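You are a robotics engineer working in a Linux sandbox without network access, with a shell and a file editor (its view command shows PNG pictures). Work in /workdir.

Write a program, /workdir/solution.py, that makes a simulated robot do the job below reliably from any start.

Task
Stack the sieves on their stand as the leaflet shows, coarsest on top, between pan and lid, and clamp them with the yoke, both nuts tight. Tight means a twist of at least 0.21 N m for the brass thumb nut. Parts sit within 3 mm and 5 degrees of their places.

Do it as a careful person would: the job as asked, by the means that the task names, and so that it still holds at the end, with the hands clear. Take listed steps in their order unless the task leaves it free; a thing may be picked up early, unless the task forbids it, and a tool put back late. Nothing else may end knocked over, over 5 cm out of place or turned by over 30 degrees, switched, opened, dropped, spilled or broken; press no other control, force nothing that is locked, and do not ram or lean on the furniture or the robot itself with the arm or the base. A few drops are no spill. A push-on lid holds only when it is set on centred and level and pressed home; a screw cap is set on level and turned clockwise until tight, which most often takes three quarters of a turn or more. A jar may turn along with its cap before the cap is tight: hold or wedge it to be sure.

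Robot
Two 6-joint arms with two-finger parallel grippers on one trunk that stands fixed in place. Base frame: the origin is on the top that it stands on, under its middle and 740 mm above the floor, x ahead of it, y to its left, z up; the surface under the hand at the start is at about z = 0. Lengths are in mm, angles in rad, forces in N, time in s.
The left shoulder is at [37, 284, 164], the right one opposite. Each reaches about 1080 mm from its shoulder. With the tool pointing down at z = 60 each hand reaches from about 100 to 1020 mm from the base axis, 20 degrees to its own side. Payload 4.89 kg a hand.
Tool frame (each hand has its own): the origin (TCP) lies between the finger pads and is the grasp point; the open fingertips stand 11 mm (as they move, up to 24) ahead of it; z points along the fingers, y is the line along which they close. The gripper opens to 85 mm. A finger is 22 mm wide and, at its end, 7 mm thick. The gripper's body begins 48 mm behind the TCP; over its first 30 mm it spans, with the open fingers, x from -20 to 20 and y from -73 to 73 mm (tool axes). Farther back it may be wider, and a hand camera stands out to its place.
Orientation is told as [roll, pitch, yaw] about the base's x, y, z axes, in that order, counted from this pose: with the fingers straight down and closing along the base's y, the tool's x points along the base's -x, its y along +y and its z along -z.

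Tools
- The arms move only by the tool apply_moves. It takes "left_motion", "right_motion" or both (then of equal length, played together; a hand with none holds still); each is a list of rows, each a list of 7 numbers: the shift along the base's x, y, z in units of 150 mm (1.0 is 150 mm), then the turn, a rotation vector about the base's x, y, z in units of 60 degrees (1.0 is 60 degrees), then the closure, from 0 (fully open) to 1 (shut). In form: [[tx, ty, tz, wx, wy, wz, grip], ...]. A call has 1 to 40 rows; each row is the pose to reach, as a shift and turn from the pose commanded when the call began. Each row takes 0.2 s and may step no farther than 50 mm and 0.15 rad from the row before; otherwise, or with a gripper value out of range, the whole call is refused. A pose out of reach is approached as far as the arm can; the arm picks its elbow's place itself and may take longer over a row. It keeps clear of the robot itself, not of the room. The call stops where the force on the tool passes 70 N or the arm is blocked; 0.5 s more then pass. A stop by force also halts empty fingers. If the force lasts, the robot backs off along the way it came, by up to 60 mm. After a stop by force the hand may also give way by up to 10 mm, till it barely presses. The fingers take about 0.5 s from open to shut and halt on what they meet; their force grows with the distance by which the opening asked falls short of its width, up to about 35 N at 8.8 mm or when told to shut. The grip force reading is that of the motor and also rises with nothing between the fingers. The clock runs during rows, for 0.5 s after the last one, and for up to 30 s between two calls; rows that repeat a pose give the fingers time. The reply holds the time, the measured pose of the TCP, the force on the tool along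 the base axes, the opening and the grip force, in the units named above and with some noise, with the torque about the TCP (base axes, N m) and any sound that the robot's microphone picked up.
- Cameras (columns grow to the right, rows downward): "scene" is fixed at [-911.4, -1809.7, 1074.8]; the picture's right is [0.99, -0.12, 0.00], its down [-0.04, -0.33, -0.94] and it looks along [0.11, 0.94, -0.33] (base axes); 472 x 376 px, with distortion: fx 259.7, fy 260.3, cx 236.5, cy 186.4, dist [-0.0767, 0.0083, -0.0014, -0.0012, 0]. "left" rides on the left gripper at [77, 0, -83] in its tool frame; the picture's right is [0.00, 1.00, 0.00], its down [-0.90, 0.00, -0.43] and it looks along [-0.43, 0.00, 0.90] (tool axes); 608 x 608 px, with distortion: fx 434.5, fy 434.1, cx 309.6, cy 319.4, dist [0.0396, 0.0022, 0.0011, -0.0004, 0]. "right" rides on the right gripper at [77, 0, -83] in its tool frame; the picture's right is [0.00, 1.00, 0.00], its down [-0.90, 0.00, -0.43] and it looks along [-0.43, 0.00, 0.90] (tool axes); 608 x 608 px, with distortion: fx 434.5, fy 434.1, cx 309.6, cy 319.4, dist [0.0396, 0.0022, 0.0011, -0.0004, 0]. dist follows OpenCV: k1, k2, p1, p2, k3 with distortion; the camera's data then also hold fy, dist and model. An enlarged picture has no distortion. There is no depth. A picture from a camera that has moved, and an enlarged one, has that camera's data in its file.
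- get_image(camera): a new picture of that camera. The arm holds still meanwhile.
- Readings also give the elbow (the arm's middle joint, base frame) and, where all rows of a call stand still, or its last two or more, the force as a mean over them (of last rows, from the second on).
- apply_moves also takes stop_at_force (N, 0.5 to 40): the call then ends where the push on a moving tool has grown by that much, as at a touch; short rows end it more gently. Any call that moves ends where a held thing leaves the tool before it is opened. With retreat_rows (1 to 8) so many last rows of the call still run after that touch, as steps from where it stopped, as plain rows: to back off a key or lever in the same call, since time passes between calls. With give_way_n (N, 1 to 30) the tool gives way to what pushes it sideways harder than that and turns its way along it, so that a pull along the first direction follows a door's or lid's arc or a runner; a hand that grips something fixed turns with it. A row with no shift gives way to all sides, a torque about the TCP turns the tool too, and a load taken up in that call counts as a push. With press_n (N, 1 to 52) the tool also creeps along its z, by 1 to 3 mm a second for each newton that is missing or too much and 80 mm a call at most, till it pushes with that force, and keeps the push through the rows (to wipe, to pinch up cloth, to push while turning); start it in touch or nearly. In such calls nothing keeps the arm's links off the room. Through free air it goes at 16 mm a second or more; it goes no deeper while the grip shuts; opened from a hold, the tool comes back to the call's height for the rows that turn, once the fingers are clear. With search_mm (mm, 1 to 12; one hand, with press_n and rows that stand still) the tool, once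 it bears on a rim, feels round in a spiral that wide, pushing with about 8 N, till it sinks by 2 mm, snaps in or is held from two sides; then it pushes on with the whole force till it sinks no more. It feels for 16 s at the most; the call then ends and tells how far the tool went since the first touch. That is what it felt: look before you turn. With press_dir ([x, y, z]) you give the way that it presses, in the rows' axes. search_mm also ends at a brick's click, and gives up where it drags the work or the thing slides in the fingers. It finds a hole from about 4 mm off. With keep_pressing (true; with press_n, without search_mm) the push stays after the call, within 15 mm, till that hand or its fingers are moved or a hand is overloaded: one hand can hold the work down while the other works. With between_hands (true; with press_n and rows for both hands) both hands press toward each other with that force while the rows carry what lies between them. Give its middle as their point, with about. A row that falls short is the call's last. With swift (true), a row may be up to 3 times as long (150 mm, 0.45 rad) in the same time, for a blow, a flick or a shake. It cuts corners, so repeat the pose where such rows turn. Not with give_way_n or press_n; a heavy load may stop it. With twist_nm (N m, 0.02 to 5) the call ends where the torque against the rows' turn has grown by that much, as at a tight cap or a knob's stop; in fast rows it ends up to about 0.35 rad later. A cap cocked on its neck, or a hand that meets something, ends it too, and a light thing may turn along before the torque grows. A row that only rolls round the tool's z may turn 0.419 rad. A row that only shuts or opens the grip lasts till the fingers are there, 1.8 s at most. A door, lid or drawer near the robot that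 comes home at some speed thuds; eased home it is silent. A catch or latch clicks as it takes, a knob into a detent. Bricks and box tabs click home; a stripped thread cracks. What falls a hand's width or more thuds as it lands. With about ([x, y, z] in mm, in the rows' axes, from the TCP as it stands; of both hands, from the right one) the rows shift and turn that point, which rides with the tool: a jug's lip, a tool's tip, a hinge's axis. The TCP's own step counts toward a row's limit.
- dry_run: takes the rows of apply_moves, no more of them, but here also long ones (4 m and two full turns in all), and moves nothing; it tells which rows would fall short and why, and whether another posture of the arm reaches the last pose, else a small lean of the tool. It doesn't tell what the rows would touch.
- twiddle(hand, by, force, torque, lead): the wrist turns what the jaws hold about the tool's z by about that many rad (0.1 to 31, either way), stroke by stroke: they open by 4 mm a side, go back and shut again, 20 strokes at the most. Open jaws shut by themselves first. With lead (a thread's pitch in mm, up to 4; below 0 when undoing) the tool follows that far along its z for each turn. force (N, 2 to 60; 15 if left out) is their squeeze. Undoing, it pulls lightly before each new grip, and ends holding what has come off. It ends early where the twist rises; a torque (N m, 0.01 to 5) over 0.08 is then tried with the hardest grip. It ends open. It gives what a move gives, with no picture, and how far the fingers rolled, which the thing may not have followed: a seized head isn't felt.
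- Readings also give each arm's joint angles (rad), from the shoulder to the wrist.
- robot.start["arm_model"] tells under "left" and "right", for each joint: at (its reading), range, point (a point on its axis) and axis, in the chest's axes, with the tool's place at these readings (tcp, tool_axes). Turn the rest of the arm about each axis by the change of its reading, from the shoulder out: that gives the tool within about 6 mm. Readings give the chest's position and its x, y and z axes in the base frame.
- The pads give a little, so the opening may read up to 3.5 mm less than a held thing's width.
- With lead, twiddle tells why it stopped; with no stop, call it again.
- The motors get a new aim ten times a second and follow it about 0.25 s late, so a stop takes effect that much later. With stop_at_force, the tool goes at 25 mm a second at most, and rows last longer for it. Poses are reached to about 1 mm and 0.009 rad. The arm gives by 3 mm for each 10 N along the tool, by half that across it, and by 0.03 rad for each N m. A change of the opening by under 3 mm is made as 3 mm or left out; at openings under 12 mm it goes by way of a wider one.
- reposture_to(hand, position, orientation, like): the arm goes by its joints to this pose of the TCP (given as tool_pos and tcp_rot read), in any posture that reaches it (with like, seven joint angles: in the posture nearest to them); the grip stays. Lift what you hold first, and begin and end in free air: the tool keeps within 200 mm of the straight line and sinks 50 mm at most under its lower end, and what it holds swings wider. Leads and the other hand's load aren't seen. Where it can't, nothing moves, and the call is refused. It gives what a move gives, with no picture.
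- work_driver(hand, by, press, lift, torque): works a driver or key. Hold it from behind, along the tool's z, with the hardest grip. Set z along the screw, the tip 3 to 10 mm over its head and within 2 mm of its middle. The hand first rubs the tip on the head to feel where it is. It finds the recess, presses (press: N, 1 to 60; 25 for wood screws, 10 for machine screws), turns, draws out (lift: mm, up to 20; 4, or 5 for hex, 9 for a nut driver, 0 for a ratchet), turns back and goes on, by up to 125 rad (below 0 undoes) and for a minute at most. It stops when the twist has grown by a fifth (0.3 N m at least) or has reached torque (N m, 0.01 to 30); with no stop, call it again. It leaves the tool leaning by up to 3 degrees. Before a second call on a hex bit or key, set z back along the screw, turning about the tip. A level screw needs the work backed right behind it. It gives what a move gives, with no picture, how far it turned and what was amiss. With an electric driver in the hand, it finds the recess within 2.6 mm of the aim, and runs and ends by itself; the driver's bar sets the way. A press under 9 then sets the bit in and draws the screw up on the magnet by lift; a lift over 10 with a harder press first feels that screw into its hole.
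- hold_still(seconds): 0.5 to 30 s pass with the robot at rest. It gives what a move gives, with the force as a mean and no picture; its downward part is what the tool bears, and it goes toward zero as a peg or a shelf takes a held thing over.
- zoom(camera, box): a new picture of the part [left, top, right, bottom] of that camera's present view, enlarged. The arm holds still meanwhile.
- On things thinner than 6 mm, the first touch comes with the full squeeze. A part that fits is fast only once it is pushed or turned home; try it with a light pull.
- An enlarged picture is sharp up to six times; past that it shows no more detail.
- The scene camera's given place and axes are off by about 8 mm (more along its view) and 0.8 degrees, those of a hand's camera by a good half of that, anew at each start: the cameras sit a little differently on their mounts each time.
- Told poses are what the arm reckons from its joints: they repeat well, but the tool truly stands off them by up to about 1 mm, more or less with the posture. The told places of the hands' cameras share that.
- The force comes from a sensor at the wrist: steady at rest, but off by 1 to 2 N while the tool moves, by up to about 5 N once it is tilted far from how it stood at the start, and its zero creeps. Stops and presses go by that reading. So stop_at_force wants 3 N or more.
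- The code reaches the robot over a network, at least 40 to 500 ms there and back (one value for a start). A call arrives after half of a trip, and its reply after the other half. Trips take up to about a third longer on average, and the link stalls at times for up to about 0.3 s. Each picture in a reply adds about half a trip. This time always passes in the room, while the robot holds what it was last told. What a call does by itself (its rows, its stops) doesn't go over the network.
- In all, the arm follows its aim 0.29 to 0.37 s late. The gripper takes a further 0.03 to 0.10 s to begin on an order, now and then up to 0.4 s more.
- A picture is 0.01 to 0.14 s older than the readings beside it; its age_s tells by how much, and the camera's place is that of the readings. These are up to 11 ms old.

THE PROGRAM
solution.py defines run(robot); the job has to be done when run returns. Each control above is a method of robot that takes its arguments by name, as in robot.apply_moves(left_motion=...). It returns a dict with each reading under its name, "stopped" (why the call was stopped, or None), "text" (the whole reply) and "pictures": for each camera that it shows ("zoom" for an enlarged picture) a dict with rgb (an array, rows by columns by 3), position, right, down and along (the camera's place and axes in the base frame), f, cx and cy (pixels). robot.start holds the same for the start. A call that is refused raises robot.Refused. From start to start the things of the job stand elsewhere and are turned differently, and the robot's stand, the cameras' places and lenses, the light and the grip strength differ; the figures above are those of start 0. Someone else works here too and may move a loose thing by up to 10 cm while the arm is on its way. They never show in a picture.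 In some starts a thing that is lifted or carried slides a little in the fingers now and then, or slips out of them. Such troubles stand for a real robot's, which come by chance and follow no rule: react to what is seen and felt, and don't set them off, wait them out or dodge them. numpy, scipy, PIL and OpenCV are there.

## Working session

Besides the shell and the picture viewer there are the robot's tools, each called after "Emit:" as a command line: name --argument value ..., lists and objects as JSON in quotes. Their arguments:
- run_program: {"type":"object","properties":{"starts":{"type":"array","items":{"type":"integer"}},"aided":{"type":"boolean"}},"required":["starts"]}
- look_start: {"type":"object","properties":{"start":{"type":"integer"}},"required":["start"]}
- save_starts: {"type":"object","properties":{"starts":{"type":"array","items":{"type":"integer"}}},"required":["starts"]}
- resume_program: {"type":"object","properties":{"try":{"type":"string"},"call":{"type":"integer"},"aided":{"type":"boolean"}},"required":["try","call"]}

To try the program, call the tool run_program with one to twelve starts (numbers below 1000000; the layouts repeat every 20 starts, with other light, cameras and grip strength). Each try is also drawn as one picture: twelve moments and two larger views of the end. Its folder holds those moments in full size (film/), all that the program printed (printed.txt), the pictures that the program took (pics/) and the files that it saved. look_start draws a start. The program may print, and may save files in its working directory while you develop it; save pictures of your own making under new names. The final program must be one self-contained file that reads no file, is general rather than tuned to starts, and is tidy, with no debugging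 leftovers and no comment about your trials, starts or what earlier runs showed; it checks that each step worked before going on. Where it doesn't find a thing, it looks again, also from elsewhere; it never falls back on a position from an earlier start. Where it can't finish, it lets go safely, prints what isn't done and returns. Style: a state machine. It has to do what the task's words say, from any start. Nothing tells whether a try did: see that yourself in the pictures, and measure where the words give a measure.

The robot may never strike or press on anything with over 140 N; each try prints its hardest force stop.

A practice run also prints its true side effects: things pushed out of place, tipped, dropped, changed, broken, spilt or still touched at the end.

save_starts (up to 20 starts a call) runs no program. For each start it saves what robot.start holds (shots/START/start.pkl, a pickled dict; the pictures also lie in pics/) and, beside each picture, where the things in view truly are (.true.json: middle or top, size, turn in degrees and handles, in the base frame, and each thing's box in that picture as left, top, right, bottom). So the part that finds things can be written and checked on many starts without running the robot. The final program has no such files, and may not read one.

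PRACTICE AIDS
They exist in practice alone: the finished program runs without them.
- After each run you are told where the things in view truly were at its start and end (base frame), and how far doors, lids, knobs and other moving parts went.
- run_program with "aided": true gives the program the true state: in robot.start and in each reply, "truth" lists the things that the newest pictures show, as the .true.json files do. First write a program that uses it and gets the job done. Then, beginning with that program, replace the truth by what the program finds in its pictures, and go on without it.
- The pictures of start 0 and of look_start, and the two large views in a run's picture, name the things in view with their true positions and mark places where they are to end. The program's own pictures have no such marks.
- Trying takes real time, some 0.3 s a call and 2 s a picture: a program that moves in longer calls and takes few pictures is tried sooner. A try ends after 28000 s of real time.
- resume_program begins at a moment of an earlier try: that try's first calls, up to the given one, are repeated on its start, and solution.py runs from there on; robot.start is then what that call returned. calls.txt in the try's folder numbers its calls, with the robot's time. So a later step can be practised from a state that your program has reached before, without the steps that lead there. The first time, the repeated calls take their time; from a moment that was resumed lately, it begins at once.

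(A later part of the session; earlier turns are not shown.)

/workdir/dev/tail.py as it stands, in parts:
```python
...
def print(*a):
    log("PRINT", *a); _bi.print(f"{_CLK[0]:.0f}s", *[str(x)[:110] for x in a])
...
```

```bash
cd /workdir && grep -n "THREAD_PITCH" src/*.py; grep -n "class Nut" -A40 src/d_parts.py; cat runs/032_start200/printed.txt | head -30 | cut -c1-600
```

```text
src/d_parts.py:16:ROD_SPAN, ROD_TOP, THREAD_PITCH = 72.0, 225.0, 1.25
src/f_hand.py:170:        reply = self.note(self.robot.twiddle(hand=self.name, by=float(by), force=20, torque=torque, lead=THREAD_PITCH))
src/g_job.py:530:        left = 2 * np.pi * ((height or 0) - 0.7) / THREAD_PITCH
168:class Nut(Part):
169-    """A knurled head on a narrow collar. Once dropped, it may lean on both, lie on its side or stand on its head."""
170-
171-    radius, height, top, width, opening = 14.0, 16.0, 16.0, 27.7, 43.0
172-    on_rods, look_from = True, 150.0
173-    grain, entry, thread = 2.5, 9.7, 7.3
174-    pinch = np.array([0, 0, 7.5])
175-    leans = [(0, 0, 0), (0, 12, 6), (0, 22, 10), (0, 35, 16), (0, 50, 22)]
176-    skin = ring_points(8.7, 16)
177-    head = np.vstack([ring_points(13.9, 6), ring_points(13.9, 16)])
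178-    collar = np.vstack([ring_points(7.6, 0), ring_points(7.6, 6)])
179-    middle = 11 * UP    # of the head
180-
181-    def __init__(self, name, seat):
182-        brass = tint(108, 30)       # tells brass from the orange yoke as well as from grey
183-        face = Outline.circle(13.0, 16, np.nan, brass, count=48) + Outline.circle(-4.33, 16, None, brass, count=32)
184-        super().__init__(name, 43, seat, face + Outline.circle(13.6, np.nan, 6.2, brass, count=48))
185-
186-    @property
187-    def tipped(self):
188-        return self.pose.tilt > TIPPED
189-
190-    def hull(self):
191-        return np.vstack([self.head, self.collar])
192-
193-    def tipped_grip(self, tilt, lean, yaw):
194-        """The tool's pose in the frame of the nut that lies tilted so, with the fingers well clear of the floor."""
195-        lie = self.lying(np.zeros(3), 0, tilt)
196-        R = turn(yaw * UP) @ FINGERS_DOWN @ turn([0, lean, 0])
197-        drop = min(lie(self.middle)[2] - 1.5, 6.5)      # from the head's middle down to the fingers' lower corner
198-        deep = max(3.5, (drop - 11 * np.sin(abs(lean))) / np.cos(lean))
199-        across = (drop - deep * np.cos(lean)) / np.sin(lean) - 11 * np.sign(lean) if lean else 0
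200-        return lie.inverse() @ Pose(lie(self.middle) - R @ [across, 0, fingertip(self.width) - deep], R)
201-
202-    def lying(self, point, yaw, tilt):
203-        """The nut at rest with its head over this point of the floor, tipped by tilt toward yaw."""
204-        R = turn(yaw * UP) @ turn([0, tilt, 0])
205-        return Pose(point - R @ self.middle * [1, 1, 0] - (self.hull() @ R[2]).min() * UP, R)
206-
207-
208-def make_parts():
{'stopped': 'the twist at the wrist rose to the torque asked for', 'clock': 1027.6, 'left_tool_pos': [400.3, 480.0, 380.2], 'left_tcp_rot': [0.002, 0.0, -0.002], 'left_force': [-0.5, -0.9, -0.6], 'left_mean force': [-0.5, -0.81, -0.56], 'left_torque': [0.13, -0.08, 0.0], 'left_width': 85.0, 'left_finger_force': 0.1, 'left_joint angles': [-0.572, -0.407, 0.0, 1.803, 1.398, 1.573, -0.574], 'left_elbow': [-77.1, 323.0, 554.0], 'right_tool_pos': [305.8, 32.6, 238.0], 'right_tcp_rot': [-0.005, 0.0, 0.897], 'right_force': [0.2, 0.5, -0.9], 'right_mean force': [0.22, 0.13, -1.17], 'right_torque': [-0
clock: 1027.6
left_tool_pos: [400.3, 480.0, 380.2]
left_tcp_rot: [0.002, 0.0, -0.002]
left_force: [-0.5, -0.9, -0.6]
left_mean force: [-0.5, -0.81, -0.56]
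left_torque: [0.13, -0.08, 0.0]
left_width: 85.0
left_finger_force: 0.1
left_joint angles: [-0.572, -0.407, 0.0, 1.803, 1.398, 1.573, -0.574]
left_elbow: [-77.1, 323.0, 554.0]
right_tool_pos: [305.8, 32.6, 238.0]
right_tcp_rot: [-0.005, 0.0, 0.897]
right_force: [0.2, 0.5, -0.9]
right_mean force: [0.22, 0.13, -1.17]
right_torque: [-0.09, 0.02, 0.01]
right_width: 40.9
right_finger_force: 0.1
right_joint angles: [0.812, 0.049, 0.0, 1.803, 1.852, 1.576, -0.084]
right_elbow: [69.0, -399.9, 589.0]
chest position: [0.1, 0.1, 164.0]
chest axes: [[1.0, 0.0, 0.0], [0.0, 1.0, 0.0], [0.0, 0.0, 1.0]]
fingers rolled: 0.017
strokes: 2
stopped: the twist at the wrist rose to the torque asked for
shut: width 26.9 torque [-0.19, -0.12, -0.02] zero 0.0 tcp [305.8, 32.6, 238.1] [-0.004, 0.0, 0.895]
   [{'name': 'brass thumb nut', 'centre': [305.0, 32.0, 216.0], 'yaw': 15.0}]
0 yaw 0.8880 torque 0.110 [{'name': 'brass thumb nut', 'centre': [305.0, 32.0, 216.0], 'yaw': 15.0}]
1 yaw 0.8790 torque 0.160 [{'name': 'brass thumb nut', 'centre': [305.0, 32.0, 216.0], 'yaw': 14.0}]
2 yaw 0.8730 torque 0.050 [{'name': 'brass thumb nut', 'centre': [305.0, 32.0, 216.0], 'yaw': 14.0}]
```

```bash
cd /workdir && cat > dev/twist_test2.py <<'EOF'
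import numpy as np
U = np.pi / 3
OUT = []


def say(*a):
    OUT.append(" ".join(str(x) for x in a))


def nuts(reply):
    truth = reply.get("truth", [])
    if isinstance(truth, dict):
        truth = truth.get("things", [])
    return [(t["centre"], t["yaw"]) for t in truth if "nut" in str(t.get("name"))]


def rest(robot, n=5):
    rs = [robot.hold_still(seconds=0.5) for _ in range(n)]
    return [r["right_torque"][2] for r in rs], rs[-1]


def run(robot):
    t, r = rest(robot, 12)
    say("open noise", t, np.mean(t), np.std(t))
    say(r["text"])
    r = robot.apply_moves(right_motion=[[0, 0, 0, 0, 0, 0, 1]] * 6)
    t, r = rest(robot, 6)
    say("shut", t, r["right_width"], r["right_finger_force"], r["right_tcp_rot"], nuts(robot.get_image(camera="right")))
    for stroke in range(3):
        for i in range(8):
            r = robot.apply_moves(right_motion=[[0, 0, 0, 0, 0, -k * 0.025 / U, 1] for k in range(1, 7)])
            first = r["right_torque"][2]
            t, q = rest(robot, 4)
            say(stroke, i, "yaw", r["right_tcp_rot"][2], q["right_tcp_rot"][2], "tq", first, t, "F", r["right_force"], "w", r["right_width"], r["stopped"],
                nuts(robot.get_image(camera="right")), [l for l in r["text"].split("\n") if "sound" in l or "heard" in l])
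        robot.apply_moves(right_motion=[[0, 0, 0, 0, 0, 0, 0.5]] * 5)
        robot.apply_moves(right_motion=[[0, 0, 0, 0, 0, k * 0.12 / U, 0.5] for k in range(1, 11)])
        t, r = rest(robot, 4)
        say("open", t)
        r = robot.apply_moves(right_motion=[[0, 0, 0, 0, 0, 0, 1]] * 6)
    robot.apply_moves(right_motion=[[0, 0, 0, 0, 0, 0, 0.5]] * 5)
    robot.apply_moves(right_motion=[[0, 0, k * 0.1, 0, 0, 0, 0.5] for k in range(1, 8)])
    open("log.txt", "w").write("\n".join(OUT) + "\n")
EOF
cp dev/twist_test2.py solution.py && python3 -c "import ast;ast.parse(open('solution.py').read())" && echo ok
```

```text
ok
```

Emit:
resume_program --try "030_start200" --call 444 --aided true

```text
start 200: the program ran to its end; ended at 1293 s after 187 calls; force stops 0; side effects: none; picture: runs/033_start200/film.png
truly, at the start (base frame, mm): sieve stand middle [305.0, -40.0, 112.0], turned -90.0 degrees; receiver pan middle [327.0, -247.0, 22.0], turned -90.0 degrees; blue sieve middle [437.0, 303.0, 22.0], turned -120.0 degrees; green sieve middle [461.0, -247.0, 22.0], turned -103.0 degrees; yellow sieve middle [297.0, 167.0, 22.0], turned -86.0 degrees; red sieve middle [437.0, 167.0, 22.0], turned -69.0 degrees; black sieve middle [297.0, 303.0, 22.0], turned -52.0 degrees; sieve lid middle [461.0, -383.0, 23.0], turned -90.0 degrees; clamp yoke middle [234.0, -315.0, 17.0], turned -90.0 degrees; sieve stack leaflet middle [647.0, -81.0, 133.0], turned -91.0 degrees; sieve tray middle [365.0, 235.0, 5.0], turned -90.0 degrees; sieve clamp tray middle [365.0, -315.0, 6.0], turned -90.0 degrees
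truly, at the end (base frame, mm): sieve stand middle [305.0, -40.0, 112.0], turned -90.0 degrees; black sieve middle [305.0, -40.0, 175.0], turned -91.0 degrees; sieve lid middle [305.0, -40.0, 203.0], turned -25.0 degrees; clamp yoke middle [305.0, -39.0, 202.0], turned -90.0 degrees; brass thumb nut middle [305.0, -112.0, 216.0], turned -47.0 degrees; brass thumb nut middle [305.0, 32.0, 216.0], turned -5.0 degrees; sieve tray middle [365.0, 235.0, 5.0], turned -90.0 degrees; sieve stack leaflet middle [647.0, -81.0, 133.0], turned -91.0 degrees
```

```bash
cd /workdir && cp dev/final_v7.py solution.py; grep -v -E "^(left|right|chest|clock)" runs/033_start200/log.txt | cut -c1-260
```

```text
open noise [0.0, 0.01, 0.0, 0.0, 0.0, 0.0, 0.0, 0.0, 0.0, 0.0, -0.01, -0.02] -0.0016666666666666668 0.006871842709362768
shut [-0.11, -0.14, 0.01, 0.03, -0.06, -0.05] 26.9 33.9 [-0.003, 0.0, 0.895] [([305.0, 32.0, 216.0], 15.0)]
0 0 yaw 0.759 0.75 tq 0.42 [0.26, 0.19, 0.24, 0.11] F [1.5, 0.2, -0.8] w 26.9 None [([305.0, 32.0, 216.0], 10.0)] []
0 1 yaw 0.614 0.607 tq 0.39 [0.27, 0.25, 0.21, 0.2] F [1.4, -0.3, 0.3] w 27.3 None [([305.0, 32.0, 216.0], 2.0)] []
0 2 yaw 0.459 0.454 tq 0.32 [0.13, 0.08, 0.06, 0.03] F [0.7, 0.7, -1.0] w 27.6 None [([305.0, 32.0, 216.0], 0.0)] []
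0 3 yaw 0.309 0.298 tq 0.26 [0.17, 0.03, 0.02, -0.05] F [1.7, 0.7, -1.6] w 28.0 None [([305.0, 32.0, 216.0], 0.0)] []
0 4 yaw 0.15 0.146 tq 0.05 [-0.14, -0.03, -0.1, -0.08] F [0.6, -0.2, -1.5] w 27.6 None [([305.0, 32.0, 216.0], 0.0)] []
0 5 yaw 0.008 0.002 tq 0.19 [0.13, 0.03, 0.01, 0.12] F [1.7, -3.0, -0.8] w 26.2 None [([305.0, 32.0, 216.0], 0.0)] []
0 6 yaw -0.14 -0.146 tq 0.37 [0.21, 0.18, 0.12, 0.18] F [-0.2, -4.1, -0.8] w 27.6 None [([305.0, 32.0, 216.0], -1.0)] []
0 7 yaw -0.29 -0.297 tq 0.29 [0.14, 0.11, 0.06, 0.12] F [2.0, -3.1, -1.6] w 28.0 None [([305.0, 32.0, 216.0], -1.0)] []
open [0.03, 0.03, 0.02, 0.03]
1 0 yaw 0.754 0.749 tq 0.08 [-0.13, -0.03, -0.03, -0.04] F [2.0, 0.4, -1.0] w 27.6 None [([305.0, 32.0, 216.0], -1.0)] []
1 1 yaw 0.605 0.599 tq 0.27 [0.15, 0.03, 0.04, 0.12] F [1.6, 0.8, -1.4] w 26.9 None [([305.0, 32.0, 216.0], -1.0)] []
1 2 yaw 0.459 0.452 tq 0.31 [0.15, 0.21, 0.07, 0.13] F [3.4, -0.7, -1.5] w 27.6 None [([305.0, 32.0, 216.0], -2.0)] []
1 3 yaw 0.307 0.3 tq 0.3 [0.13, 0.08, 0.09, 0.14] F [0.2, 1.3, -1.1] w 28.0 None [([305.0, 32.0, 216.0], -2.0)] []
1 4 yaw 0.154 0.148 tq 0.16 [-0.08, -0.02, -0.03, -0.12] F [1.0, 0.5, -1.6] w 27.6 None [([305.0, 32.0, 216.0], -2.0)] []
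1 5 yaw -0.002 -0.007 tq 0.05 [-0.01, 0.05, -0.1, -0.12] F [2.6, -4.3, -0.7] w 26.9 None [([305.0, 32.0, 216.0], -2.0)] []
1 6 yaw -0.136 -0.143 tq 0.41 [0.26, 0.21, 0.18, 0.19] F [3.5, -4.2, -0.7] w 27.3 None [([305.0, 32.0, 216.0], -3.0)] []
1 7 yaw -0.29 -0.3 tq 0.33 [0.26, 0.18, 0.18, 0.07] F [1.0, -3.1, -1.2] w 28.0 None [([305.0, 32.0, 216.0], -4.0)] []
open [0.03, 0.03, 0.03, 0.02]
2 0 yaw 0.754 0.749 tq 0.12 [-0.05, -0.07, 0.01, -0.04] F [0.8, 0.7, -1.4] w 27.6 None [([305.0, 32.0, 216.0], -4.0)] []
2 1 yaw 0.6 0.597 tq 0.07 [-0.07, -0.06, -0.14, -0.12] F [0.9, 0.5, -1.6] w 26.9 None [([305.0, 32.0, 216.0], -3.0)] []
2 2 yaw 0.462 0.457 tq 0.34 [0.2, 0.13, 0.24, 0.18] F [0.9, -0.4, -0.6] w 27.3 None [([305.0, 32.0, 216.0], -4.0)] []
2 3 yaw 0.311 0.302 tq 0.29 [0.13, 0.19, 0.08, 0.06] F [0.6, 0.8, -0.8] w 28.0 None [([305.0, 32.0, 216.0], -5.0)] []
2 4 yaw 0.154 0.148 tq 0.17 [0.1, -0.05, 0.07, -0.07] F [1.1, 0.3, -0.7] w 28.0 None [([305.0, 32.0, 216.0], -5.0)] []
2 5 yaw -0.002 -0.003 tq -0.09 [-0.12, -0.09, -0.1, -0.06] F [3.2, -1.2, -0.4] w 27.3 None [([305.0, 32.0, 216.0], -4.0)] []
2 6 yaw -0.138 -0.147 tq 0.41 [0.23, 0.18, 0.21, 0.19] F [3.1, -5.1, -0.8] w 27.3 None [([305.0, 32.0, 216.0], -5.0)] []
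2 7 yaw -0.288 -0.295 tq 0.33 [0.2, 0.19, 0.16, 0.18] F [0.3, -4.3, -1.1] w 27.6 None [([305.0, 32.0, 216.0], -5.0)] []
open [0.02, 0.02, 0.03, 0.03]
```

```bash
cd /workdir && cat > dev/twist_test3.py <<'EOF'
import numpy as np
U = np.pi / 3
OUT = []


def say(*a):
    OUT.append(" ".join(str(x) for x in a))
    print(*a)


def things(reply, word):
    truth = reply.get("truth", [])
    if isinstance(truth, dict):
        truth = truth.get("things", [])
    return [t for t in truth if word in str(t.get("name"))]


def run(robot):
    h = "right" if robot.start["right_tool_pos"][2] < robot.start["left_tool_pos"][2] else "left"

    def move(rows, **k):
        return robot.apply_moves(**{h + "_motion": rows}, **k)

    def nut():
        g = robot.get_image(camera=h)
        here = np.array(g[h + "_tool_pos"])
        return min(things(g, "nut"), key=lambda t: np.linalg.norm(np.array(t["centre"]) - here)), g

    def probe():
        line = []
        for T in (0.15, 0.21, 0.25, 0.29, 0.33):
            zero = np.mean([robot.hold_still(seconds=0.5)[h + "_torque"][2] for _ in range(2)])
            before = nut()[0]["yaw"]
            r = move([[0, 0, 0, 0, 0, 0, 1]] * 6)
            t0, y0 = r[h + "_torque"][2] - zero, r[h + "_tcp_rot"][2]
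            r = move([[0, 0, 0, 0, 0, -k * 0.012 / U, 1] for k in range(1, 41)], twist_nm=float(max(T - t0, 0.02)))
            after = nut()[0]["yaw"]
            line.append(f"T{T}: {'stop' if r['stopped'] else 'NONE'} t0 {t0:+.2f} end {r[h + '_torque'][2] - zero:.2f} hand {np.degrees(y0 - r[h + '_tcp_rot'][2]):.0f} nut {(before - after + 180) % 360 - 180:.0f}")
            move([[0, 0, 0, 0, 0, 0, 0.5]] * 5)
        say(h, " | ".join(line))

    probe()
    near, g = nut()
    stand = things(g, "sieve stand") or things(robot.get_image(camera="scene"), "sieve stand")
    yaw = np.radians(stand[0]["yaw"])
    axis = np.array([np.cos(yaw), np.sin(yaw)])
    d = axis * 144 * np.sign(axis @ (np.array(stand[0]["centre"][:2]) - near["centre"][:2])) / 150
    up = 50 / 150
    rows = [[0, 0, up * k / 3, 0, 0, 0, 0.5] for k in (1, 2, 3, 3)]
    rows += [[d[0] * k / 8, d[1] * k / 8, up, 0, 0, 0, 0.5] for k in (1, 2, 3, 4, 5, 6, 7, 8, 8, 8)]
    move(rows)
    r = move([[0, 0, -up * k / 8, 0, 0, 0, 0.5] for k in (1, 2, 3, 4, 5, 6, 7, 8, 8)], stop_at_force=8)
    say("moved", r["stopped"], r[h + "_tool_pos"], nut()[0]["centre"])
    probe()
    move([[0, 0, k * 0.1, 0, 0, 0, 0.5] for k in range(1, 8)])
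    open("log.txt", "w").write("\n".join(OUT) + "\n")
EOF
cp dev/twist_test3.py solution.py && python3 -c "import ast;ast.parse(open('solution.py').read())" && for s in runs/030_start20*; do echo $s $(grep twiddle $s/calls.txt | tail -1); done
```

```text
runs/030_start200 444 1027.6 s twiddle
runs/030_start201 413 985.3 s twiddle
runs/030_start202 447 903.0 s twiddle
runs/030_start203 430 952.3 s twiddle
runs/030_start204 408 993.6 s twiddle
runs/030_start205 441 893.9 s twiddle
runs/030_start206 414 880.4 s twiddle
runs/030_start207 437 947.0 s twiddle
runs/030_start208 489 1070.3 s twiddle
runs/030_start209 481 949.3 s twiddle
```

Emit:
resume_program --try "030_start200" --call 444 --aided true

```text
start 200: the program crashed; ended at 1031 s after 3 calls; force stops 0; side effects: none; picture: runs/034_start200/film.png
truly, at the start (base frame, mm): sieve stand middle [305.0, -40.0, 112.0], turned -90.0 degrees; receiver pan middle [327.0, -247.0, 22.0], turned -90.0 degrees; blue sieve middle [437.0, 303.0, 22.0], turned -120.0 degrees; green sieve middle [461.0, -247.0, 22.0], turned -103.0 degrees; yellow sieve middle [297.0, 167.0, 22.0], turned -86.0 degrees; red sieve middle [437.0, 167.0, 22.0], turned -69.0 degrees; black sieve middle [297.0, 303.0, 22.0], turned -52.0 degrees; sieve lid middle [461.0, -383.0, 23.0], turned -90.0 degrees; clamp yoke middle [234.0, -315.0, 17.0], turned -90.0 degrees; sieve stack leaflet middle [647.0, -81.0, 133.0], turned -91.0 degrees; sieve tray middle [365.0, 235.0, 5.0], turned -90.0 degrees; sieve clamp tray middle [365.0, -315.0, 6.0], turned -90.0 degrees
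truly, at the end (base frame, mm): sieve stand middle [305.0, -40.0, 112.0], turned -90.0 degrees; blue sieve middle [305.0, -39.0, 67.0], turned -91.0 degrees; sieve lid middle [305.0, -40.0, 203.0], turned -25.0 degrees; clamp yoke middle [305.0, -39.0, 202.0], turned -90.0 degrees; brass thumb nut middle [305.0, 32.0, 216.0], turned 14.0 degrees; sieve tray middle [365.0, 235.0, 5.0], turned -90.0 degrees; sieve stack leaflet middle [647.0, -81.0, 133.0], turned -91.0 degrees; sieve clamp tray middle [365.0, -315.0, 6.0], turned -90.0 degrees
Traceback (most recent call last):
  File "solution.py", line 42, in run
    probe()
    ~~~~~^^
  File "solution.py", line 33, in probe
    before = nut()[0]["yaw"]
             ~~~^^
  File "solution.py", line 26, in nut
    here = np.array(g[h + "_tool_pos"])
                    ~^^^^^^^^^^^^^^^^^
KeyError: 'right_tool_pos'
```

```bash
cd /workdir && sed -i 's/here = np.array(g\[h + "_tool_pos"\])/here = np.array(g["pictures"][h]["position"])/' dev/twist_test3.py && cp dev/twist_test3.py solution.py && grep -n "here =" solution.py
```

```text
26:        here = np.array(g["pictures"][h]["position"])
```

```bash
cd /workdir && sed -i 's/here = np.array(g\["pictures"\]\[h\]\["position"\])/here = np.array(robot.hold_still(seconds=0.5)[h + "_tool_pos"])/' dev/twist_test3.py && cp dev/twist_test3.py solution.py && grep -n "here =" solution.py
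```

```text
26:        here = np.array(robot.hold_still(seconds=0.5)[h + "_tool_pos"])
```

Emit:
resume_program --try "030_start200" --call 444 --aided true

```text
start 200: the program ran to its end; ended at 1174 s after 97 calls; force stops 0; side effects: none; picture: runs/035_start200/film.png
truly, at the start (base frame, mm): sieve stand middle [305.0, -40.0, 112.0], turned -90.0 degrees; receiver pan middle [327.0, -247.0, 22.0], turned -90.0 degrees; blue sieve middle [437.0, 303.0, 22.0], turned -120.0 degrees; green sieve middle [461.0, -247.0, 22.0], turned -103.0 degrees; yellow sieve middle [297.0, 167.0, 22.0], turned -86.0 degrees; red sieve middle [437.0, 167.0, 22.0], turned -69.0 degrees; black sieve middle [297.0, 303.0, 22.0], turned -52.0 degrees; sieve lid middle [461.0, -383.0, 23.0], turned -90.0 degrees; clamp yoke middle [234.0, -315.0, 17.0], turned -90.0 degrees; sieve stack leaflet middle [647.0, -81.0, 133.0], turned -91.0 degrees; sieve tray middle [365.0, 235.0, 5.0], turned -90.0 degrees; sieve clamp tray middle [365.0, -315.0, 6.0], turned -90.0 degrees
truly, at the end (base frame, mm): sieve stand middle [305.0, -40.0, 112.0], turned -90.0 degrees; receiver pan middle [305.0, -40.0, 40.0], turned -40.0 degrees; blue sieve middle [305.0, -40.0, 67.0], turned -91.0 degrees; green sieve middle [305.0, -39.0, 94.0], turned -89.0 degrees; yellow sieve middle [305.0, -39.0, 121.0], turned -93.0 degrees; red sieve middle [305.0, -40.0, 148.0], turned -90.0 degrees; black sieve middle [305.0, -40.0, 175.0], turned -91.0 degrees; sieve lid middle [305.0, -40.0, 203.0], turned -25.0 degrees; clamp yoke middle [305.0, -40.0, 202.0], turned -90.0 degrees; brass thumb nut middle [305.0, -112.0, 216.0], turned -49.0 degrees; brass thumb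 nut middle [305.0, 32.0, 216.0], turned 14.0 degrees; sieve clamp tray middle [365.0, -315.0, 6.0], turned -90.0 degrees; sieve stack leaflet middle [647.0, -81.0, 133.0], turned -91.0 degrees
right T0.15: stop t0 -0.11 end -0.03 hand 1 nut 0 | T0.21: stop t0 -0.05 end -0.10 hand 1 nut 0 | T0.25: stop t0 -0.03 end -0.11 hand 1 nut 0 | T0.29: stop t0 -0.04 end 0.04 hand 1 nut 0 | T0.33: stop t0 +0.02 end -0.09 hand 1 nut 0
moved None [305.7, -111.0, 238.0] [305.0, -112.0, 216.0]
right T0.15: NONE t0 -0.09 end 0.35 hand 27 nut 1 | T0.21: stop t0 +0.09 end -0.06 hand 0 nut 0 | T0.25: stop t0 +0.06 end -0.08 hand 0 nut 0 | T0.29: stop t0 +0.04 end -0.09 hand 0 nut 0 | T0.33: stop t0 +0.12 end -0.10 hand 1 nut 0
```

```bash
cd /workdir && python3 - <<'EOF'
s=open('dev/twist_test3.py').read()
a=s.index("    def probe():"); b=s.index("    probe()\n")
s=s[:a]+'''    def probe():
        line = []
        zero = np.mean([robot.hold_still(seconds=0.5)[h + "_torque"][2] for _ in range(3)])
        before = nut()[0]["yaw"]
        move([[0, 0, 0, 0, 0, 0, 1]] * 6)
        for i in range(10):
            r = move([[0, 0, 0, 0, 0, -k * 0.025 / U, 1] for k in (1, 2)])
            t = r[h + "_torque"][2] - zero
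            line.append(f"{t:.2f}@{(before - nut()[0]['yaw'] + 180) % 360 - 180:.0f}")
            if t > 0.3:
                break
        move([[0, 0, 0, 0, 0, 0, 0.5]] * 5)
        say(h, "grip", r[h + "_finger_force"], "torque@nut turn:", " ".join(line))

'''+s[b:]
open('dev/twist_test4.py','w').write(s)
EOF
cp dev/twist_test4.py solution.py && python3 -c "import ast;ast.parse(open('solution.py').read())" && echo ok
```

```text
ok
```

Emit:
resume_program --try "030_start200" --call 444 --aided true

```text
start 200: the program ran to its end; ended at 1094 s after 51 calls; force stops 0; side effects: none; picture: runs/036_start200/film.png
truly, at the start (base frame, mm): sieve stand middle [305.0, -40.0, 112.0], turned -90.0 degrees; receiver pan middle [327.0, -247.0, 22.0], turned -90.0 degrees; blue sieve middle [437.0, 303.0, 22.0], turned -120.0 degrees; green sieve middle [461.0, -247.0, 22.0], turned -103.0 degrees; yellow sieve middle [297.0, 167.0, 22.0], turned -86.0 degrees; red sieve middle [437.0, 167.0, 22.0], turned -69.0 degrees; black sieve middle [297.0, 303.0, 22.0], turned -52.0 degrees; sieve lid middle [461.0, -383.0, 23.0], turned -90.0 degrees; clamp yoke middle [234.0, -315.0, 17.0], turned -90.0 degrees; sieve stack leaflet middle [647.0, -81.0, 133.0], turned -91.0 degrees; sieve tray middle [365.0, 235.0, 5.0], turned -90.0 degrees; sieve clamp tray middle [365.0, -315.0, 6.0], turned -90.0 degrees
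truly, at the end (base frame, mm): sieve stand middle [305.0, -40.0, 112.0], turned -90.0 degrees; receiver pan middle [305.0, -40.0, 40.0], turned -40.0 degrees; blue sieve middle [305.0, -39.0, 67.0], turned -91.0 degrees; green sieve middle [305.0, -39.0, 94.0], turned -89.0 degrees; yellow sieve middle [305.0, -39.0, 121.0], turned -92.0 degrees; red sieve middle [305.0, -40.0, 148.0], turned -90.0 degrees; black sieve middle [305.0, -40.0, 175.0], turned -91.0 degrees; sieve lid middle [305.0, -40.0, 203.0], turned -25.0 degrees; clamp yoke middle [305.0, -39.0, 202.0], turned -90.0 degrees; brass thumb nut middle [305.0, -112.0, 216.0], turned -48.0 degrees; brass thumb nut middle [305.0, 32.0, 216.0], turned 14.0 degrees; sieve clamp tray middle [365.0, -315.0, 6.0], turned -90.0 degrees; sieve stack leaflet middle [647.0, -81.0, 133.0], turned -91.0 degrees
right grip 34.2 torque@nut turn: 0.34@0
moved None [305.8, -111.5, 238.0] [305.0, -112.0, 216.0]
right grip 34.1 torque@nut turn: 0.30@0 0.26@1 0.11@1 0.13@1 0.12@1 0.07@1 -0.06@0 0.14@0 0.37@0
```

Emit:
resume_program --try "030_start201" --call 413 --aided true

```text
start 201: the program ran to its end; ended at 1024 s after 30 calls; force stops 0; side effects: none; picture: runs/037_start201/film.png
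truly, at the start (base frame, mm): sieve stand middle [318.0, -55.0, 112.0], turned -87.0 degrees; receiver pan middle [320.0, -259.0, 22.0], turned -86.0 degrees; blue sieve middle [437.0, 303.0, 22.0], turned -120.0 degrees; green sieve middle [454.0, -251.0, 22.0], turned -99.0 degrees; yellow sieve middle [297.0, 167.0, 22.0], turned -86.0 degrees; red sieve middle [437.0, 167.0, 22.0], turned -69.0 degrees; black sieve middle [297.0, 303.0, 22.0], turned -52.0 degrees; sieve lid middle [462.0, -387.0, 23.0], turned -86.0 degrees; clamp yoke middle [232.0, -333.0, 17.0], turned -86.0 degrees; sieve stack leaflet middle [656.0, -62.0, 133.0], turned -92.0 degrees; sieve tray middle [365.0, 235.0, 5.0], turned -90.0 degrees; sieve clamp tray middle [362.0, -325.0, 6.0], turned -86.0 degrees
truly, at the end (base frame, mm): sieve stand middle [318.0, -55.0, 112.0], turned -87.0 degrees; receiver pan middle [318.0, -55.0, 40.0], turned -36.0 degrees; blue sieve middle [318.0, -55.0, 67.0], turned -87.0 degrees; green sieve middle [318.0, -55.0, 94.0], turned -86.0 degrees; yellow sieve middle [318.0, -55.0, 121.0], turned -87.0 degrees; red sieve middle [318.0, -55.0, 148.0], turned -87.0 degrees; black sieve middle [319.0, -55.0, 175.0], turned -86.0 degrees; sieve lid middle [318.0, -55.0, 203.0], turned -35.0 degrees; clamp yoke middle [318.0, -55.0, 202.0], turned -87.0 degrees; brass thumb nut middle [322.0, -127.0, 216.0], turned 104.0 degrees; brass thumb nut middle [314.0, 17.0, 216.0], turned 4.0 degrees; sieve clamp tray middle [362.0, -325.0, 6.0], turned -86.0 degrees; sieve stack leaflet middle [656.0, -62.0, 133.0], turned -92.0 degrees
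truly, parts that move: second window handle turns from 0 (shut) to 90 (open) degrees: 0 at the start, 0 to 0 on the way, 0 at the end; card tray right inner wall turns from 90 (shut) to 0 (open) degrees: 0 at the start, 0 to 0 on the way, 0 at the end
right grip 25.7 torque@nut turn: 0.36@0
moved None [321.2, -127.3, 237.5] [322.0, -127.0, 216.0]
right grip 26.3 torque@nut turn: 0.16@-1 0.33@0
```

Emit:
resume_program --try "030_start202" --call 447 --aided true

```text
start 202: the program ran to its end; ended at 945 s after 36 calls; force stops 0; side effects: none; picture: runs/038_start202/film.png
truly, at the start (base frame, mm): sieve stand middle [305.0, 10.0, 112.0], turned -90.0 degrees; receiver pan middle [327.0, -197.0, 22.0], turned -90.0 degrees; blue sieve middle [437.0, 353.0, 22.0], turned -120.0 degrees; green sieve middle [461.0, -197.0, 22.0], turned -103.0 degrees; yellow sieve middle [297.0, 217.0, 22.0], turned -86.0 degrees; red sieve middle [437.0, 217.0, 22.0], turned -69.0 degrees; black sieve middle [297.0, 353.0, 22.0], turned -52.0 degrees; sieve lid middle [461.0, -333.0, 23.0], turned -90.0 degrees; clamp yoke middle [234.0, -265.0, 17.0], turned -90.0 degrees; sieve stack leaflet middle [656.0, -25.0, 133.0], turned -89.0 degrees; sieve tray middle [365.0, 285.0, 5.0], turned -90.0 degrees; sieve clamp tray middle [365.0, -265.0, 6.0], turned -90.0 degrees
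truly, at the end (base frame, mm): sieve stand middle [305.0, 10.0, 112.0], turned -90.0 degrees; receiver pan middle [305.0, 10.0, 40.0], turned -43.0 degrees; blue sieve middle [305.0, 11.0, 67.0], turned -89.0 degrees; green sieve middle [306.0, 11.0, 94.0], turned -91.0 degrees; yellow sieve middle [306.0, 11.0, 121.0], turned -90.0 degrees; red sieve middle [306.0, 11.0, 148.0], turned -89.0 degrees; black sieve middle [306.0, 11.0, 175.0], turned -90.0 degrees; sieve lid middle [306.0, 11.0, 203.0], turned -42.0 degrees; clamp yoke middle [305.0, 11.0, 202.0], turned -90.0 degrees; brass thumb nut middle [305.0, -62.0, 216.0], turned -2.0 degrees; brass thumb nut middle [305.0, 82.0, 216.0], turned 7.0 degrees; sieve clamp tray middle [365.0, -265.0, 6.0], turned -90.0 degrees; sieve tray middle [365.0, 285.0, 5.0], turned -90.0 degrees; sieve stack leaflet middle [656.0, -25.0, 133.0], turned -89.0 degrees
truly, parts that move: card tray right inner wall turns from 90 (shut) to 0 (open) degrees: 0 at the start, 0 to 0 on the way, 0 at the end
right grip 35.8 torque@nut turn: 0.24@1 0.38@2
moved None [304.3, -62.2, 237.2] [305.0, -62.0, 216.0]
right grip 35.7 torque@nut turn: -0.06@0 0.18@0 0.35@1
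```

Emit:
resume_program --try "030_start203" --call 430 --aided true

```text
start 203: the program ran to its end; ended at 989 s after 27 calls; force stops 0; side effects: none; picture: runs/039_start203/film.png
truly, at the start (base frame, mm): sieve stand middle [318.0, -55.0, 112.0], turned -89.0 degrees; receiver pan middle [327.0, -247.0, 22.0], turned -90.0 degrees; blue sieve middle [437.0, 303.0, 22.0], turned -120.0 degrees; green sieve middle [461.0, -247.0, 22.0], turned -103.0 degrees; yellow sieve middle [297.0, 167.0, 22.0], turned -86.0 degrees; red sieve middle [437.0, 167.0, 22.0], turned -69.0 degrees; black sieve middle [297.0, 303.0, 22.0], turned -52.0 degrees; sieve lid middle [461.0, -383.0, 23.0], turned -90.0 degrees; clamp yoke middle [234.0, -315.0, 17.0], turned -90.0 degrees; sieve clamp tray middle [365.0, -315.0, 6.0], turned -90.0 degrees; sieve stack leaflet middle [664.0, 26.0, 133.0], turned -89.0 degrees; sieve tray middle [365.0, 235.0, 5.0], turned -90.0 degrees
truly, at the end (base frame, mm): sieve stand middle [318.0, -56.0, 112.0], turned -89.0 degrees; receiver pan middle [318.0, -56.0, 40.0], turned -52.0 degrees; blue sieve middle [318.0, -55.0, 67.0], turned -89.0 degrees; green sieve middle [318.0, -55.0, 94.0], turned -89.0 degrees; yellow sieve middle [318.0, -55.0, 121.0], turned -90.0 degrees; red sieve middle [318.0, -55.0, 148.0], turned -88.0 degrees; black sieve middle [317.0, -55.0, 175.0], turned -89.0 degrees; sieve lid middle [317.0, -55.0, 203.0], turned -29.0 degrees; clamp yoke middle [318.0, -55.0, 202.0], turned -89.0 degrees; brass thumb nut middle [319.0, -128.0, 216.0], turned 17.0 degrees; brass thumb nut middle [316.0, 16.0, 215.0], turned -21.0 degrees; sieve clamp tray middle [365.0, -315.0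, 6.0], turned -90.0 degrees
truly, parts that move: card tray right front ear turns from 90 (shut) to 0 (open) degrees: 0 at the start, 0 to 0 on the way, 0 at the end; card tray right outer wall turns from 90 (shut) to 0 (open) degrees: 0 at the start, 0 to 0 on the way, 0 at the end; card tray right back ear turns from 90 (shut) to 0 (open) degrees: 0 at the start, 0 to 0 on the way, 0 at the end; card tray right inner wall turns from 90 (shut) to 0 (open) degrees: 0 at the start, 0 to 0 on the way, 0 at the end
right grip 45.2 torque@nut turn: 0.47@1
moved None [319.3, -127.5, 237.1] [319.0, -128.0, 216.0]
right grip 45.5 torque@nut turn: 0.34@2
```

Emit:
resume_program --try "030_start204" --call 408 --aided true

```text
start 204: the program ran to its end; ended at 1044 s after 36 calls; force stops 0; side effects: none; picture: runs/040_start204/film.png
truly, at the start (base frame, mm): sieve stand middle [307.0, -53.0, 112.0], turned -91.0 degrees; receiver pan middle [327.0, -247.0, 22.0], turned -90.0 degrees; blue sieve middle [437.0, 303.0, 22.0], turned -120.0 degrees; green sieve middle [461.0, -247.0, 22.0], turned -103.0 degrees; red sieve middle [437.0, 167.0, 22.0], turned -69.0 degrees; black sieve middle [297.0, 303.0, 22.0], turned -52.0 degrees; sieve lid middle [461.0, -383.0, 23.0], turned -90.0 degrees; clamp yoke middle [234.0, -315.0, 17.0], turned -90.0 degrees; sieve stack leaflet middle [651.0, -91.0, 133.0], turned -93.0 degrees; sieve tray middle [365.0, 235.0, 5.0], turned -90.0 degrees; sieve clamp tray middle [365.0, -315.0, 6.0], turned -90.0 degrees
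truly, at the end (base frame, mm): sieve stand middle [307.0, -53.0, 112.0], turned -91.0 degrees; receiver pan middle [307.0, -52.0, 40.0], turned -56.0 degrees; blue sieve middle [307.0, -52.0, 67.0], turned -90.0 degrees; green sieve middle [307.0, -52.0, 94.0], turned -92.0 degrees; yellow sieve middle [307.0, -52.0, 121.0], turned -91.0 degrees; red sieve middle [308.0, -52.0, 148.0], turned -89.0 degrees; black sieve middle [308.0, -52.0, 175.0], turned -91.0 degrees; sieve lid middle [308.0, -52.0, 203.0], turned -27.0 degrees; clamp yoke middle [307.0, -53.0, 202.0], turned -91.0 degrees; brass thumb nut middle [305.0, -125.0, 216.0], turned 9.0 degrees; brass thumb nut middle [308.0, 19.0, 215.0], turned -15.0 degrees; sieve clamp tray middle [365.0, -315.0, 6.0], turned -90.0 degrees; sieve stack leaflet middle [651.0, -91.0, 133.0], turned -93.0 degrees
truly, parts that move: card tray right outer wall turns from 90 (shut) to 0 (open) degrees: 0 at the start, 0 to 0 on the way, 0 at the end; card tray right inner wall turns from 90 (shut) to 0 (open) degrees: 0 at the start, 0 to 0 on the way, 0 at the end
right grip 44.7 torque@nut turn: 0.37@0
moved None [305.6, -125.7, 236.6] [305.0, -125.0, 216.0]
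right grip 44.8 torque@nut turn: 0.06@0 -0.06@0 0.22@0 0.36@2
```

Emit:
resume_program --try "030_start205" --call 441 --aided true

```text
start 205: the program ran to its end; ended at 929 s after 30 calls; force stops 0; side effects: none; picture: runs/041_start205/film.png
truly, at the start (base frame, mm): sieve stand middle [305.0, -90.0, 112.0], turned -90.0 degrees; receiver pan middle [331.0, -304.0, 22.0], turned -89.0 degrees; blue sieve middle [442.0, 253.0, 22.0], turned -120.0 degrees; green sieve middle [465.0, -302.0, 22.0], turned -102.0 degrees; yellow sieve middle [302.0, 118.0, 22.0], turned -86.0 degrees; red sieve middle [442.0, 117.0, 22.0], turned -69.0 degrees; sieve lid middle [467.0, -438.0, 23.0], turned -89.0 degrees; clamp yoke middle [239.0, -373.0, 17.0], turned -89.0 degrees; brass thumb nut middle [332.0, -414.0, 12.0], turned 91.0 degrees; brass thumb nut middle [333.0, -474.0, 12.0], turned 91.0 degrees; sieve stack leaflet middle [655.0, 26.0, 133.0], turned -87.0 degrees; sieve tray middle [370.0, 186.0, 5.0], turned -90.0 degrees; sieve clamp tray middle [370.0, -371.0, 6.0], turned -89.0 degrees
truly, at the end (base frame, mm): sieve stand middle [305.0, -90.0, 112.0], turned -90.0 degrees; receiver pan middle [305.0, -90.0, 40.0], turned -31.0 degrees; blue sieve middle [305.0, -90.0, 67.0], turned -89.0 degrees; green sieve middle [305.0, -90.0, 94.0], turned -90.0 degrees; yellow sieve middle [305.0, -90.0, 121.0], turned -92.0 degrees; red sieve middle [305.0, -91.0, 148.0], turned -92.0 degrees; black sieve middle [306.0, -91.0, 175.0], turned -89.0 degrees; sieve lid middle [306.0, -91.0, 203.0], turned -41.0 degrees; clamp yoke middle [305.0, -91.0, 202.0], turned -90.0 degrees; brass thumb nut middle [305.0, -162.0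, 216.0], turned 1.0 degrees; brass thumb nut middle [305.0, -18.0, 216.0], turned 41.0 degrees; sieve clamp tray middle [370.0, -371.0, 6.0], turned -89.0 degrees
truly, parts that move: card tray right inner wall turns from 90 (shut) to 0 (open) degrees: 0 at the start, 0 to 0 on the way, 0 at the end
right grip 29.4 torque@nut turn: 0.32@0
moved None [304.1, -162.3, 237.1] [305.0, -162.0, 216.0]
right grip 30.4 torque@nut turn: 0.28@1 0.47@1
```

Emit:
resume_program --try "030_start206" --call 414 --aided true

```text
start 206: the program ran to its end; ended at 913 s after 27 calls; force stops 0; side effects: none; picture: runs/042_start206/film.png
truly, at the start (base frame, mm): sieve stand middle [319.0, -25.0, 112.0], turned -92.0 degrees; receiver pan middle [328.0, -246.0, 22.0], turned -93.0 degrees; blue sieve middle [437.0, 303.0, 22.0], turned -120.0 degrees; green sieve middle [462.0, -252.0, 22.0], turned -106.0 degrees; yellow sieve middle [297.0, 167.0, 22.0], turned -86.0 degrees; red sieve middle [437.0, 167.0, 22.0], turned -69.0 degrees; black sieve middle [297.0, 303.0, 22.0], turned -52.0 degrees; sieve lid middle [463.0, -398.0, 23.0], turned 162.0 degrees; clamp yoke middle [232.0, -310.0, 17.0], turned -93.0 degrees; sieve stack leaflet middle [645.0, -44.0, 133.0], turned -89.0 degrees; sieve tray middle [365.0, 235.0, 5.0], turned -90.0 degrees; sieve clamp tray middle [363.0, -315.0, 6.0], turned -93.0 degrees
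truly, at the end (base frame, mm): sieve stand middle [318.0, -25.0, 112.0], turned -92.0 degrees; receiver pan middle [318.0, -25.0, 40.0], turned -46.0 degrees; blue sieve middle [319.0, -25.0, 67.0], turned -92.0 degrees; green sieve middle [319.0, -25.0, 94.0], turned -92.0 degrees; yellow sieve middle [319.0, -25.0, 121.0], turned -92.0 degrees; red sieve middle [320.0, -25.0, 148.0], turned -90.0 degrees; black sieve middle [320.0, -26.0, 175.0], turned -92.0 degrees; sieve lid middle [320.0, -25.0, 203.0], turned -139.0 degrees; clamp yoke middle [318.0, -25.0, 202.0], turned -92.0 degrees; brass thumb nut middle [315.0, -97.0, 216.0], turned 53.0 degrees; brass thumb nut middle [321.0, 47.0, 216.0], turned 157.0 degrees; sieve clamp tray middle [363.0, -315.0, 6.0], turned -93.0 degrees; sieve stack leaflet middle [645.0, -44.0, 133.0], turned -89.0 degrees
truly, parts that move: card tray right inner wall turns from 90 (shut) to 0 (open) degrees: 0 at the start, 0 to 0 on the way, 0 at the end
right grip 38.1 torque@nut turn: 0.33@0
moved None [316.6, -96.0, 236.4] [315.0, -97.0, 216.0]
right grip 38.1 torque@nut turn: 0.39@0
```

Emit:
resume_program --try "030_start207" --call 437 --aided true

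```text
start 207: the program ran to its end; ended at 986 s after 30 calls; force stops 0; side effects: none; picture: runs/043_start207/film.png
truly, at the start (base frame, mm): sieve stand middle [309.0, 13.0, 112.0], turned -92.0 degrees; receiver pan middle [326.0, -192.0, 22.0], turned -88.0 degrees; blue sieve middle [437.0, 353.0, 22.0], turned -120.0 degrees; green sieve middle [460.0, -186.0, 22.0], turned -101.0 degrees; red sieve middle [437.0, 217.0, 22.0], turned -69.0 degrees; black sieve middle [297.0, 353.0, 22.0], turned -52.0 degrees; sieve lid middle [465.0, -322.0, 23.0], turned -88.0 degrees; clamp yoke middle [236.0, -263.0, 17.0], turned -88.0 degrees; sieve stack leaflet middle [659.0, -28.0, 133.0], turned -92.0 degrees; sieve clamp tray middle [367.0, -258.0, 6.0], turned -88.0 degrees; sieve tray middle [365.0, 285.0, 5.0], turned -90.0 degrees
truly, at the end (base frame, mm): sieve stand middle [309.0, 13.0, 112.0], turned -92.0 degrees; receiver pan middle [309.0, 13.0, 40.0], turned -41.0 degrees; blue sieve middle [310.0, 13.0, 67.0], turned -92.0 degrees; green sieve middle [310.0, 13.0, 94.0], turned -92.0 degrees; yellow sieve middle [310.0, 13.0, 121.0], turned -92.0 degrees; red sieve middle [310.0, 14.0, 148.0], turned -92.0 degrees; black sieve middle [310.0, 14.0, 175.0], turned -91.0 degrees; sieve lid middle [309.0, 14.0, 203.0], turned -43.0 degrees; clamp yoke middle [309.0, 13.0, 202.0], turned -92.0 degrees; brass thumb nut middle [306.0, -59.0, 216.0], turned -12.0 degrees; brass thumb nut middle [311.0, 85.0, 215.0], turned 51.0 degrees; sieve clamp tray middle [367.0, -258.0, 6.0], turned -88.0 degrees; sieve tray middle [365.0, 285.0, 5.0], turned -90.0 degrees; sieve stack leaflet middle [659.0, -28.0, 133.0],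 turned -92.0 degrees
truly, parts that move: card tray right outer wall turns from 90 (shut) to 0 (open) degrees: 0 at the start, 0 to 0 on the way, 0 at the end; card tray right inner wall turns from 90 (shut) to 0 (open) degrees: 0 at the start, 0 to 0 on the way, 0 at the end
right grip 39.7 torque@nut turn: 0.36@0
moved None [305.8, -58.7, 236.6] [306.0, -59.0, 216.0]
right grip 39.6 torque@nut turn: 0.26@3 0.32@5
```

Emit:
resume_program --try "030_start208" --call 489 --aided true

```text
start 208: the program ran to its end; ended at 1119 s after 36 calls; force stops 0; side effects: none; picture: runs/044_start208/film.png
truly, at the start (base frame, mm): sieve stand middle [305.0, 60.0, 112.0], turned -90.0 degrees; receiver pan middle [327.0, -143.0, 22.0], turned -92.0 degrees; blue sieve middle [437.0, 403.0, 22.0], turned -120.0 degrees; green sieve middle [460.0, -148.0, 22.0], turned -105.0 degrees; yellow sieve middle [297.0, 267.0, 22.0], turned -86.0 degrees; red sieve middle [437.0, 267.0, 22.0], turned -69.0 degrees; sieve lid middle [456.0, -284.0, 23.0], turned -92.0 degrees; clamp yoke middle [231.0, -208.0, 17.0], turned -92.0 degrees; sieve stack leaflet middle [654.0, 39.0, 133.0], turned -88.0 degrees; sieve clamp tray middle [362.0, -213.0, 6.0], turned -92.0 degrees
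truly, at the end (base frame, mm): sieve stand middle [305.0, 60.0, 112.0], turned -90.0 degrees; receiver pan middle [305.0, 60.0, 40.0], turned -45.0 degrees; blue sieve middle [305.0, 60.0, 67.0], turned -89.0 degrees; green sieve middle [305.0, 60.0, 94.0], turned -91.0 degrees; yellow sieve middle [306.0, 60.0, 121.0], turned -91.0 degrees; red sieve middle [306.0, 60.0, 148.0], turned -91.0 degrees; black sieve middle [305.0, 60.0, 175.0], turned -89.0 degrees; sieve lid middle [305.0, 60.0, 203.0], turned -56.0 degrees; clamp yoke middle [305.0, 60.0, 202.0], turned 90.0 degrees; brass thumb nut middle [305.0, -12.0, 216.0], turned -5.0 degrees; brass thumb nut middle [305.0, 132.0, 216.0], turned 78.0 degrees; sieve clamp tray middle [362.0, -213.0, 6.0], turned -92.0 degrees; sieve tray middle [365.0, 335.0, 5.0], turned -90.0 degrees; sieve stack leaflet middle [654.0, 39.0, 133.0], turned -88.0 degrees
truly, parts that move: card tray front wall turns from 90 (shut) to 0 (open) degrees: 0 at the start, 0 to 0 on the way, 0 at the end; card tray right front ear turns from 90 (shut) to 0 (open) degrees: 0 at the start, 0 to 0 on the way, 0 at the end; card tray back wall turns from 90 (shut) to 0 (open) degrees: 0 at the start, 0 to 0 on the way, 0 at the end; card tray right outer wall turns from 90 (shut) to 0 (open) degrees: 0 at the start, 0 to 0 on the way, 0 at the end; card tray right back ear turns from 90 (shut) to 0 (open) degrees: 0 at the start, 0 to 0 on the way, 0 at the end; card tray right inner wall turns from 90 (shut) to 0 (open) degrees: 0 at the start, 0 to 0 on the way, 0 at the end
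right grip 33.8 torque@nut turn: 0.31@0
moved None [303.9, -12.7, 237.0] [305.0, -12.0, 216.0]
right grip 33.5 torque@nut turn: 0.26@0 0.28@3 0.23@6 0.36@8
```

Emit:
resume_program --try "030_start209" --call 481 --aided true

```text
start 209: the program ran to its end; ended at 993 s after 42 calls; force stops 0; side effects: none; picture: runs/045_start209/film.png
truly, at the start (base frame, mm): sieve stand middle [316.0, -46.0, 112.0], turned -90.0 degrees; receiver pan middle [327.0, -234.0, 22.0], turned -90.0 degrees; blue sieve middle [440.0, 306.0, 22.0], turned -120.0 degrees; green sieve middle [461.0, -235.0, 22.0], turned -103.0 degrees; yellow sieve middle [300.0, 171.0, 22.0], turned -86.0 degrees; red sieve middle [457.0, 156.0, 22.0], turned 178.0 degrees; black sieve middle [300.0, 307.0, 22.0], turned -52.0 degrees; sieve lid middle [461.0, -371.0, 23.0], turned -90.0 degrees; clamp yoke middle [234.0, -302.0, 17.0], turned -90.0 degrees; sieve stack leaflet middle [650.0, -22.0, 133.0], turned -87.0 degrees; sieve clamp tray middle [365.0, -302.0, 6.0], turned -90.0 degrees; sieve tray middle [368.0, 239.0, 5.0], turned -90.0 degrees
truly, at the end (base frame, mm): sieve stand middle [315.0, -46.0, 112.0], turned -90.0 degrees; receiver pan middle [315.0, -46.0, 40.0], turned -59.0 degrees; blue sieve middle [315.0, -47.0, 67.0], turned -91.0 degrees; green sieve middle [316.0, -47.0, 94.0], turned -88.0 degrees; yellow sieve middle [316.0, -47.0, 121.0], turned -90.0 degrees; red sieve middle [315.0, -46.0, 148.0], turned 89.0 degrees; black sieve middle [315.0, -46.0, 175.0], turned -90.0 degrees; sieve lid middle [315.0, -46.0, 203.0], turned -42.0 degrees; clamp yoke middle [315.0, -46.0, 202.0], turned -90.0 degrees; brass thumb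 nut middle [315.0, -118.0, 216.0], turned -14.0 degrees; brass thumb nut middle [315.0, 26.0, 216.0], turned 39.0 degrees; sieve clamp tray middle [365.0, -302.0, 6.0], turned -90.0 degrees; sieve stack leaflet middle [650.0, -22.0, 133.0], turned -87.0 degrees; sieve tray middle [368.0, 239.0, 5.0], turned -90.0 degrees
truly, parts that move: card tray right inner wall turns from 90 (shut) to 0 (open) degrees: 0 at the start, 0 to 0 on the way, 0 at the end
right grip 40.9 torque@nut turn: 0.34@1
moved None [316.0, -118.0, 237.0] [315.0, -118.0, 216.0]
right grip 40.4 torque@nut turn: 0.22@1 0.18@1 0.10@1 -0.02@1 0.13@1 0.36@1
```

```bash
cd /workdir && cat > dev/twist_test5.py <<'EOF'
import numpy as np


def things(reply, word):
    truth = reply.get("truth", [])
    if isinstance(truth, dict):
        truth = truth.get("things", [])
    return [t for t in truth if word in str(t.get("name"))]


def run(robot):
    h = "right" if robot.start["right_tool_pos"][2] < robot.start["left_tool_pos"][2] else "left"
    here = np.array(robot.start[h + "_tool_pos"])

    def nut():
        g = robot.get_image(camera=h)
        t = min(things(g, "nut"), key=lambda t: np.linalg.norm(np.array(t["centre"]) - here))
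        return t["centre"], t["yaw"], [s["yaw"] for s in things(g, "sieve stand")]

    print(nut())
    for T in (0.33, 0.36, 0.36, 0.40, 0.45, 0.55, 0.8):
        r = robot.twiddle(hand=h, by=3.0, force=20, torque=T, lead=1.25)
        print(T, str(r["stopped"])[-22:], r["fingers rolled"], r[h + "_tool_pos"][2], nut(), [l for l in r["text"].split("\n") if not l.startswith(("left", "right", "chest", "clock", "stopped", "fingers", "head"))])
        d = (here - r[h + "_tool_pos"]) / 150
        robot.apply_moves(**{h + "_motion": [[*d, 0, 0, 0, 0.5]] * 2})
    robot.apply_moves(**{h + "_motion": [[0, 0, k * 0.1, 0, 0, 0, 0.5] for k in range(1, 8)]})
EOF
cp dev/twist_test5.py solution.py && python3 -c "import ast;ast.parse(open('solution.py').read())" && echo ok
```

```text
ok
```

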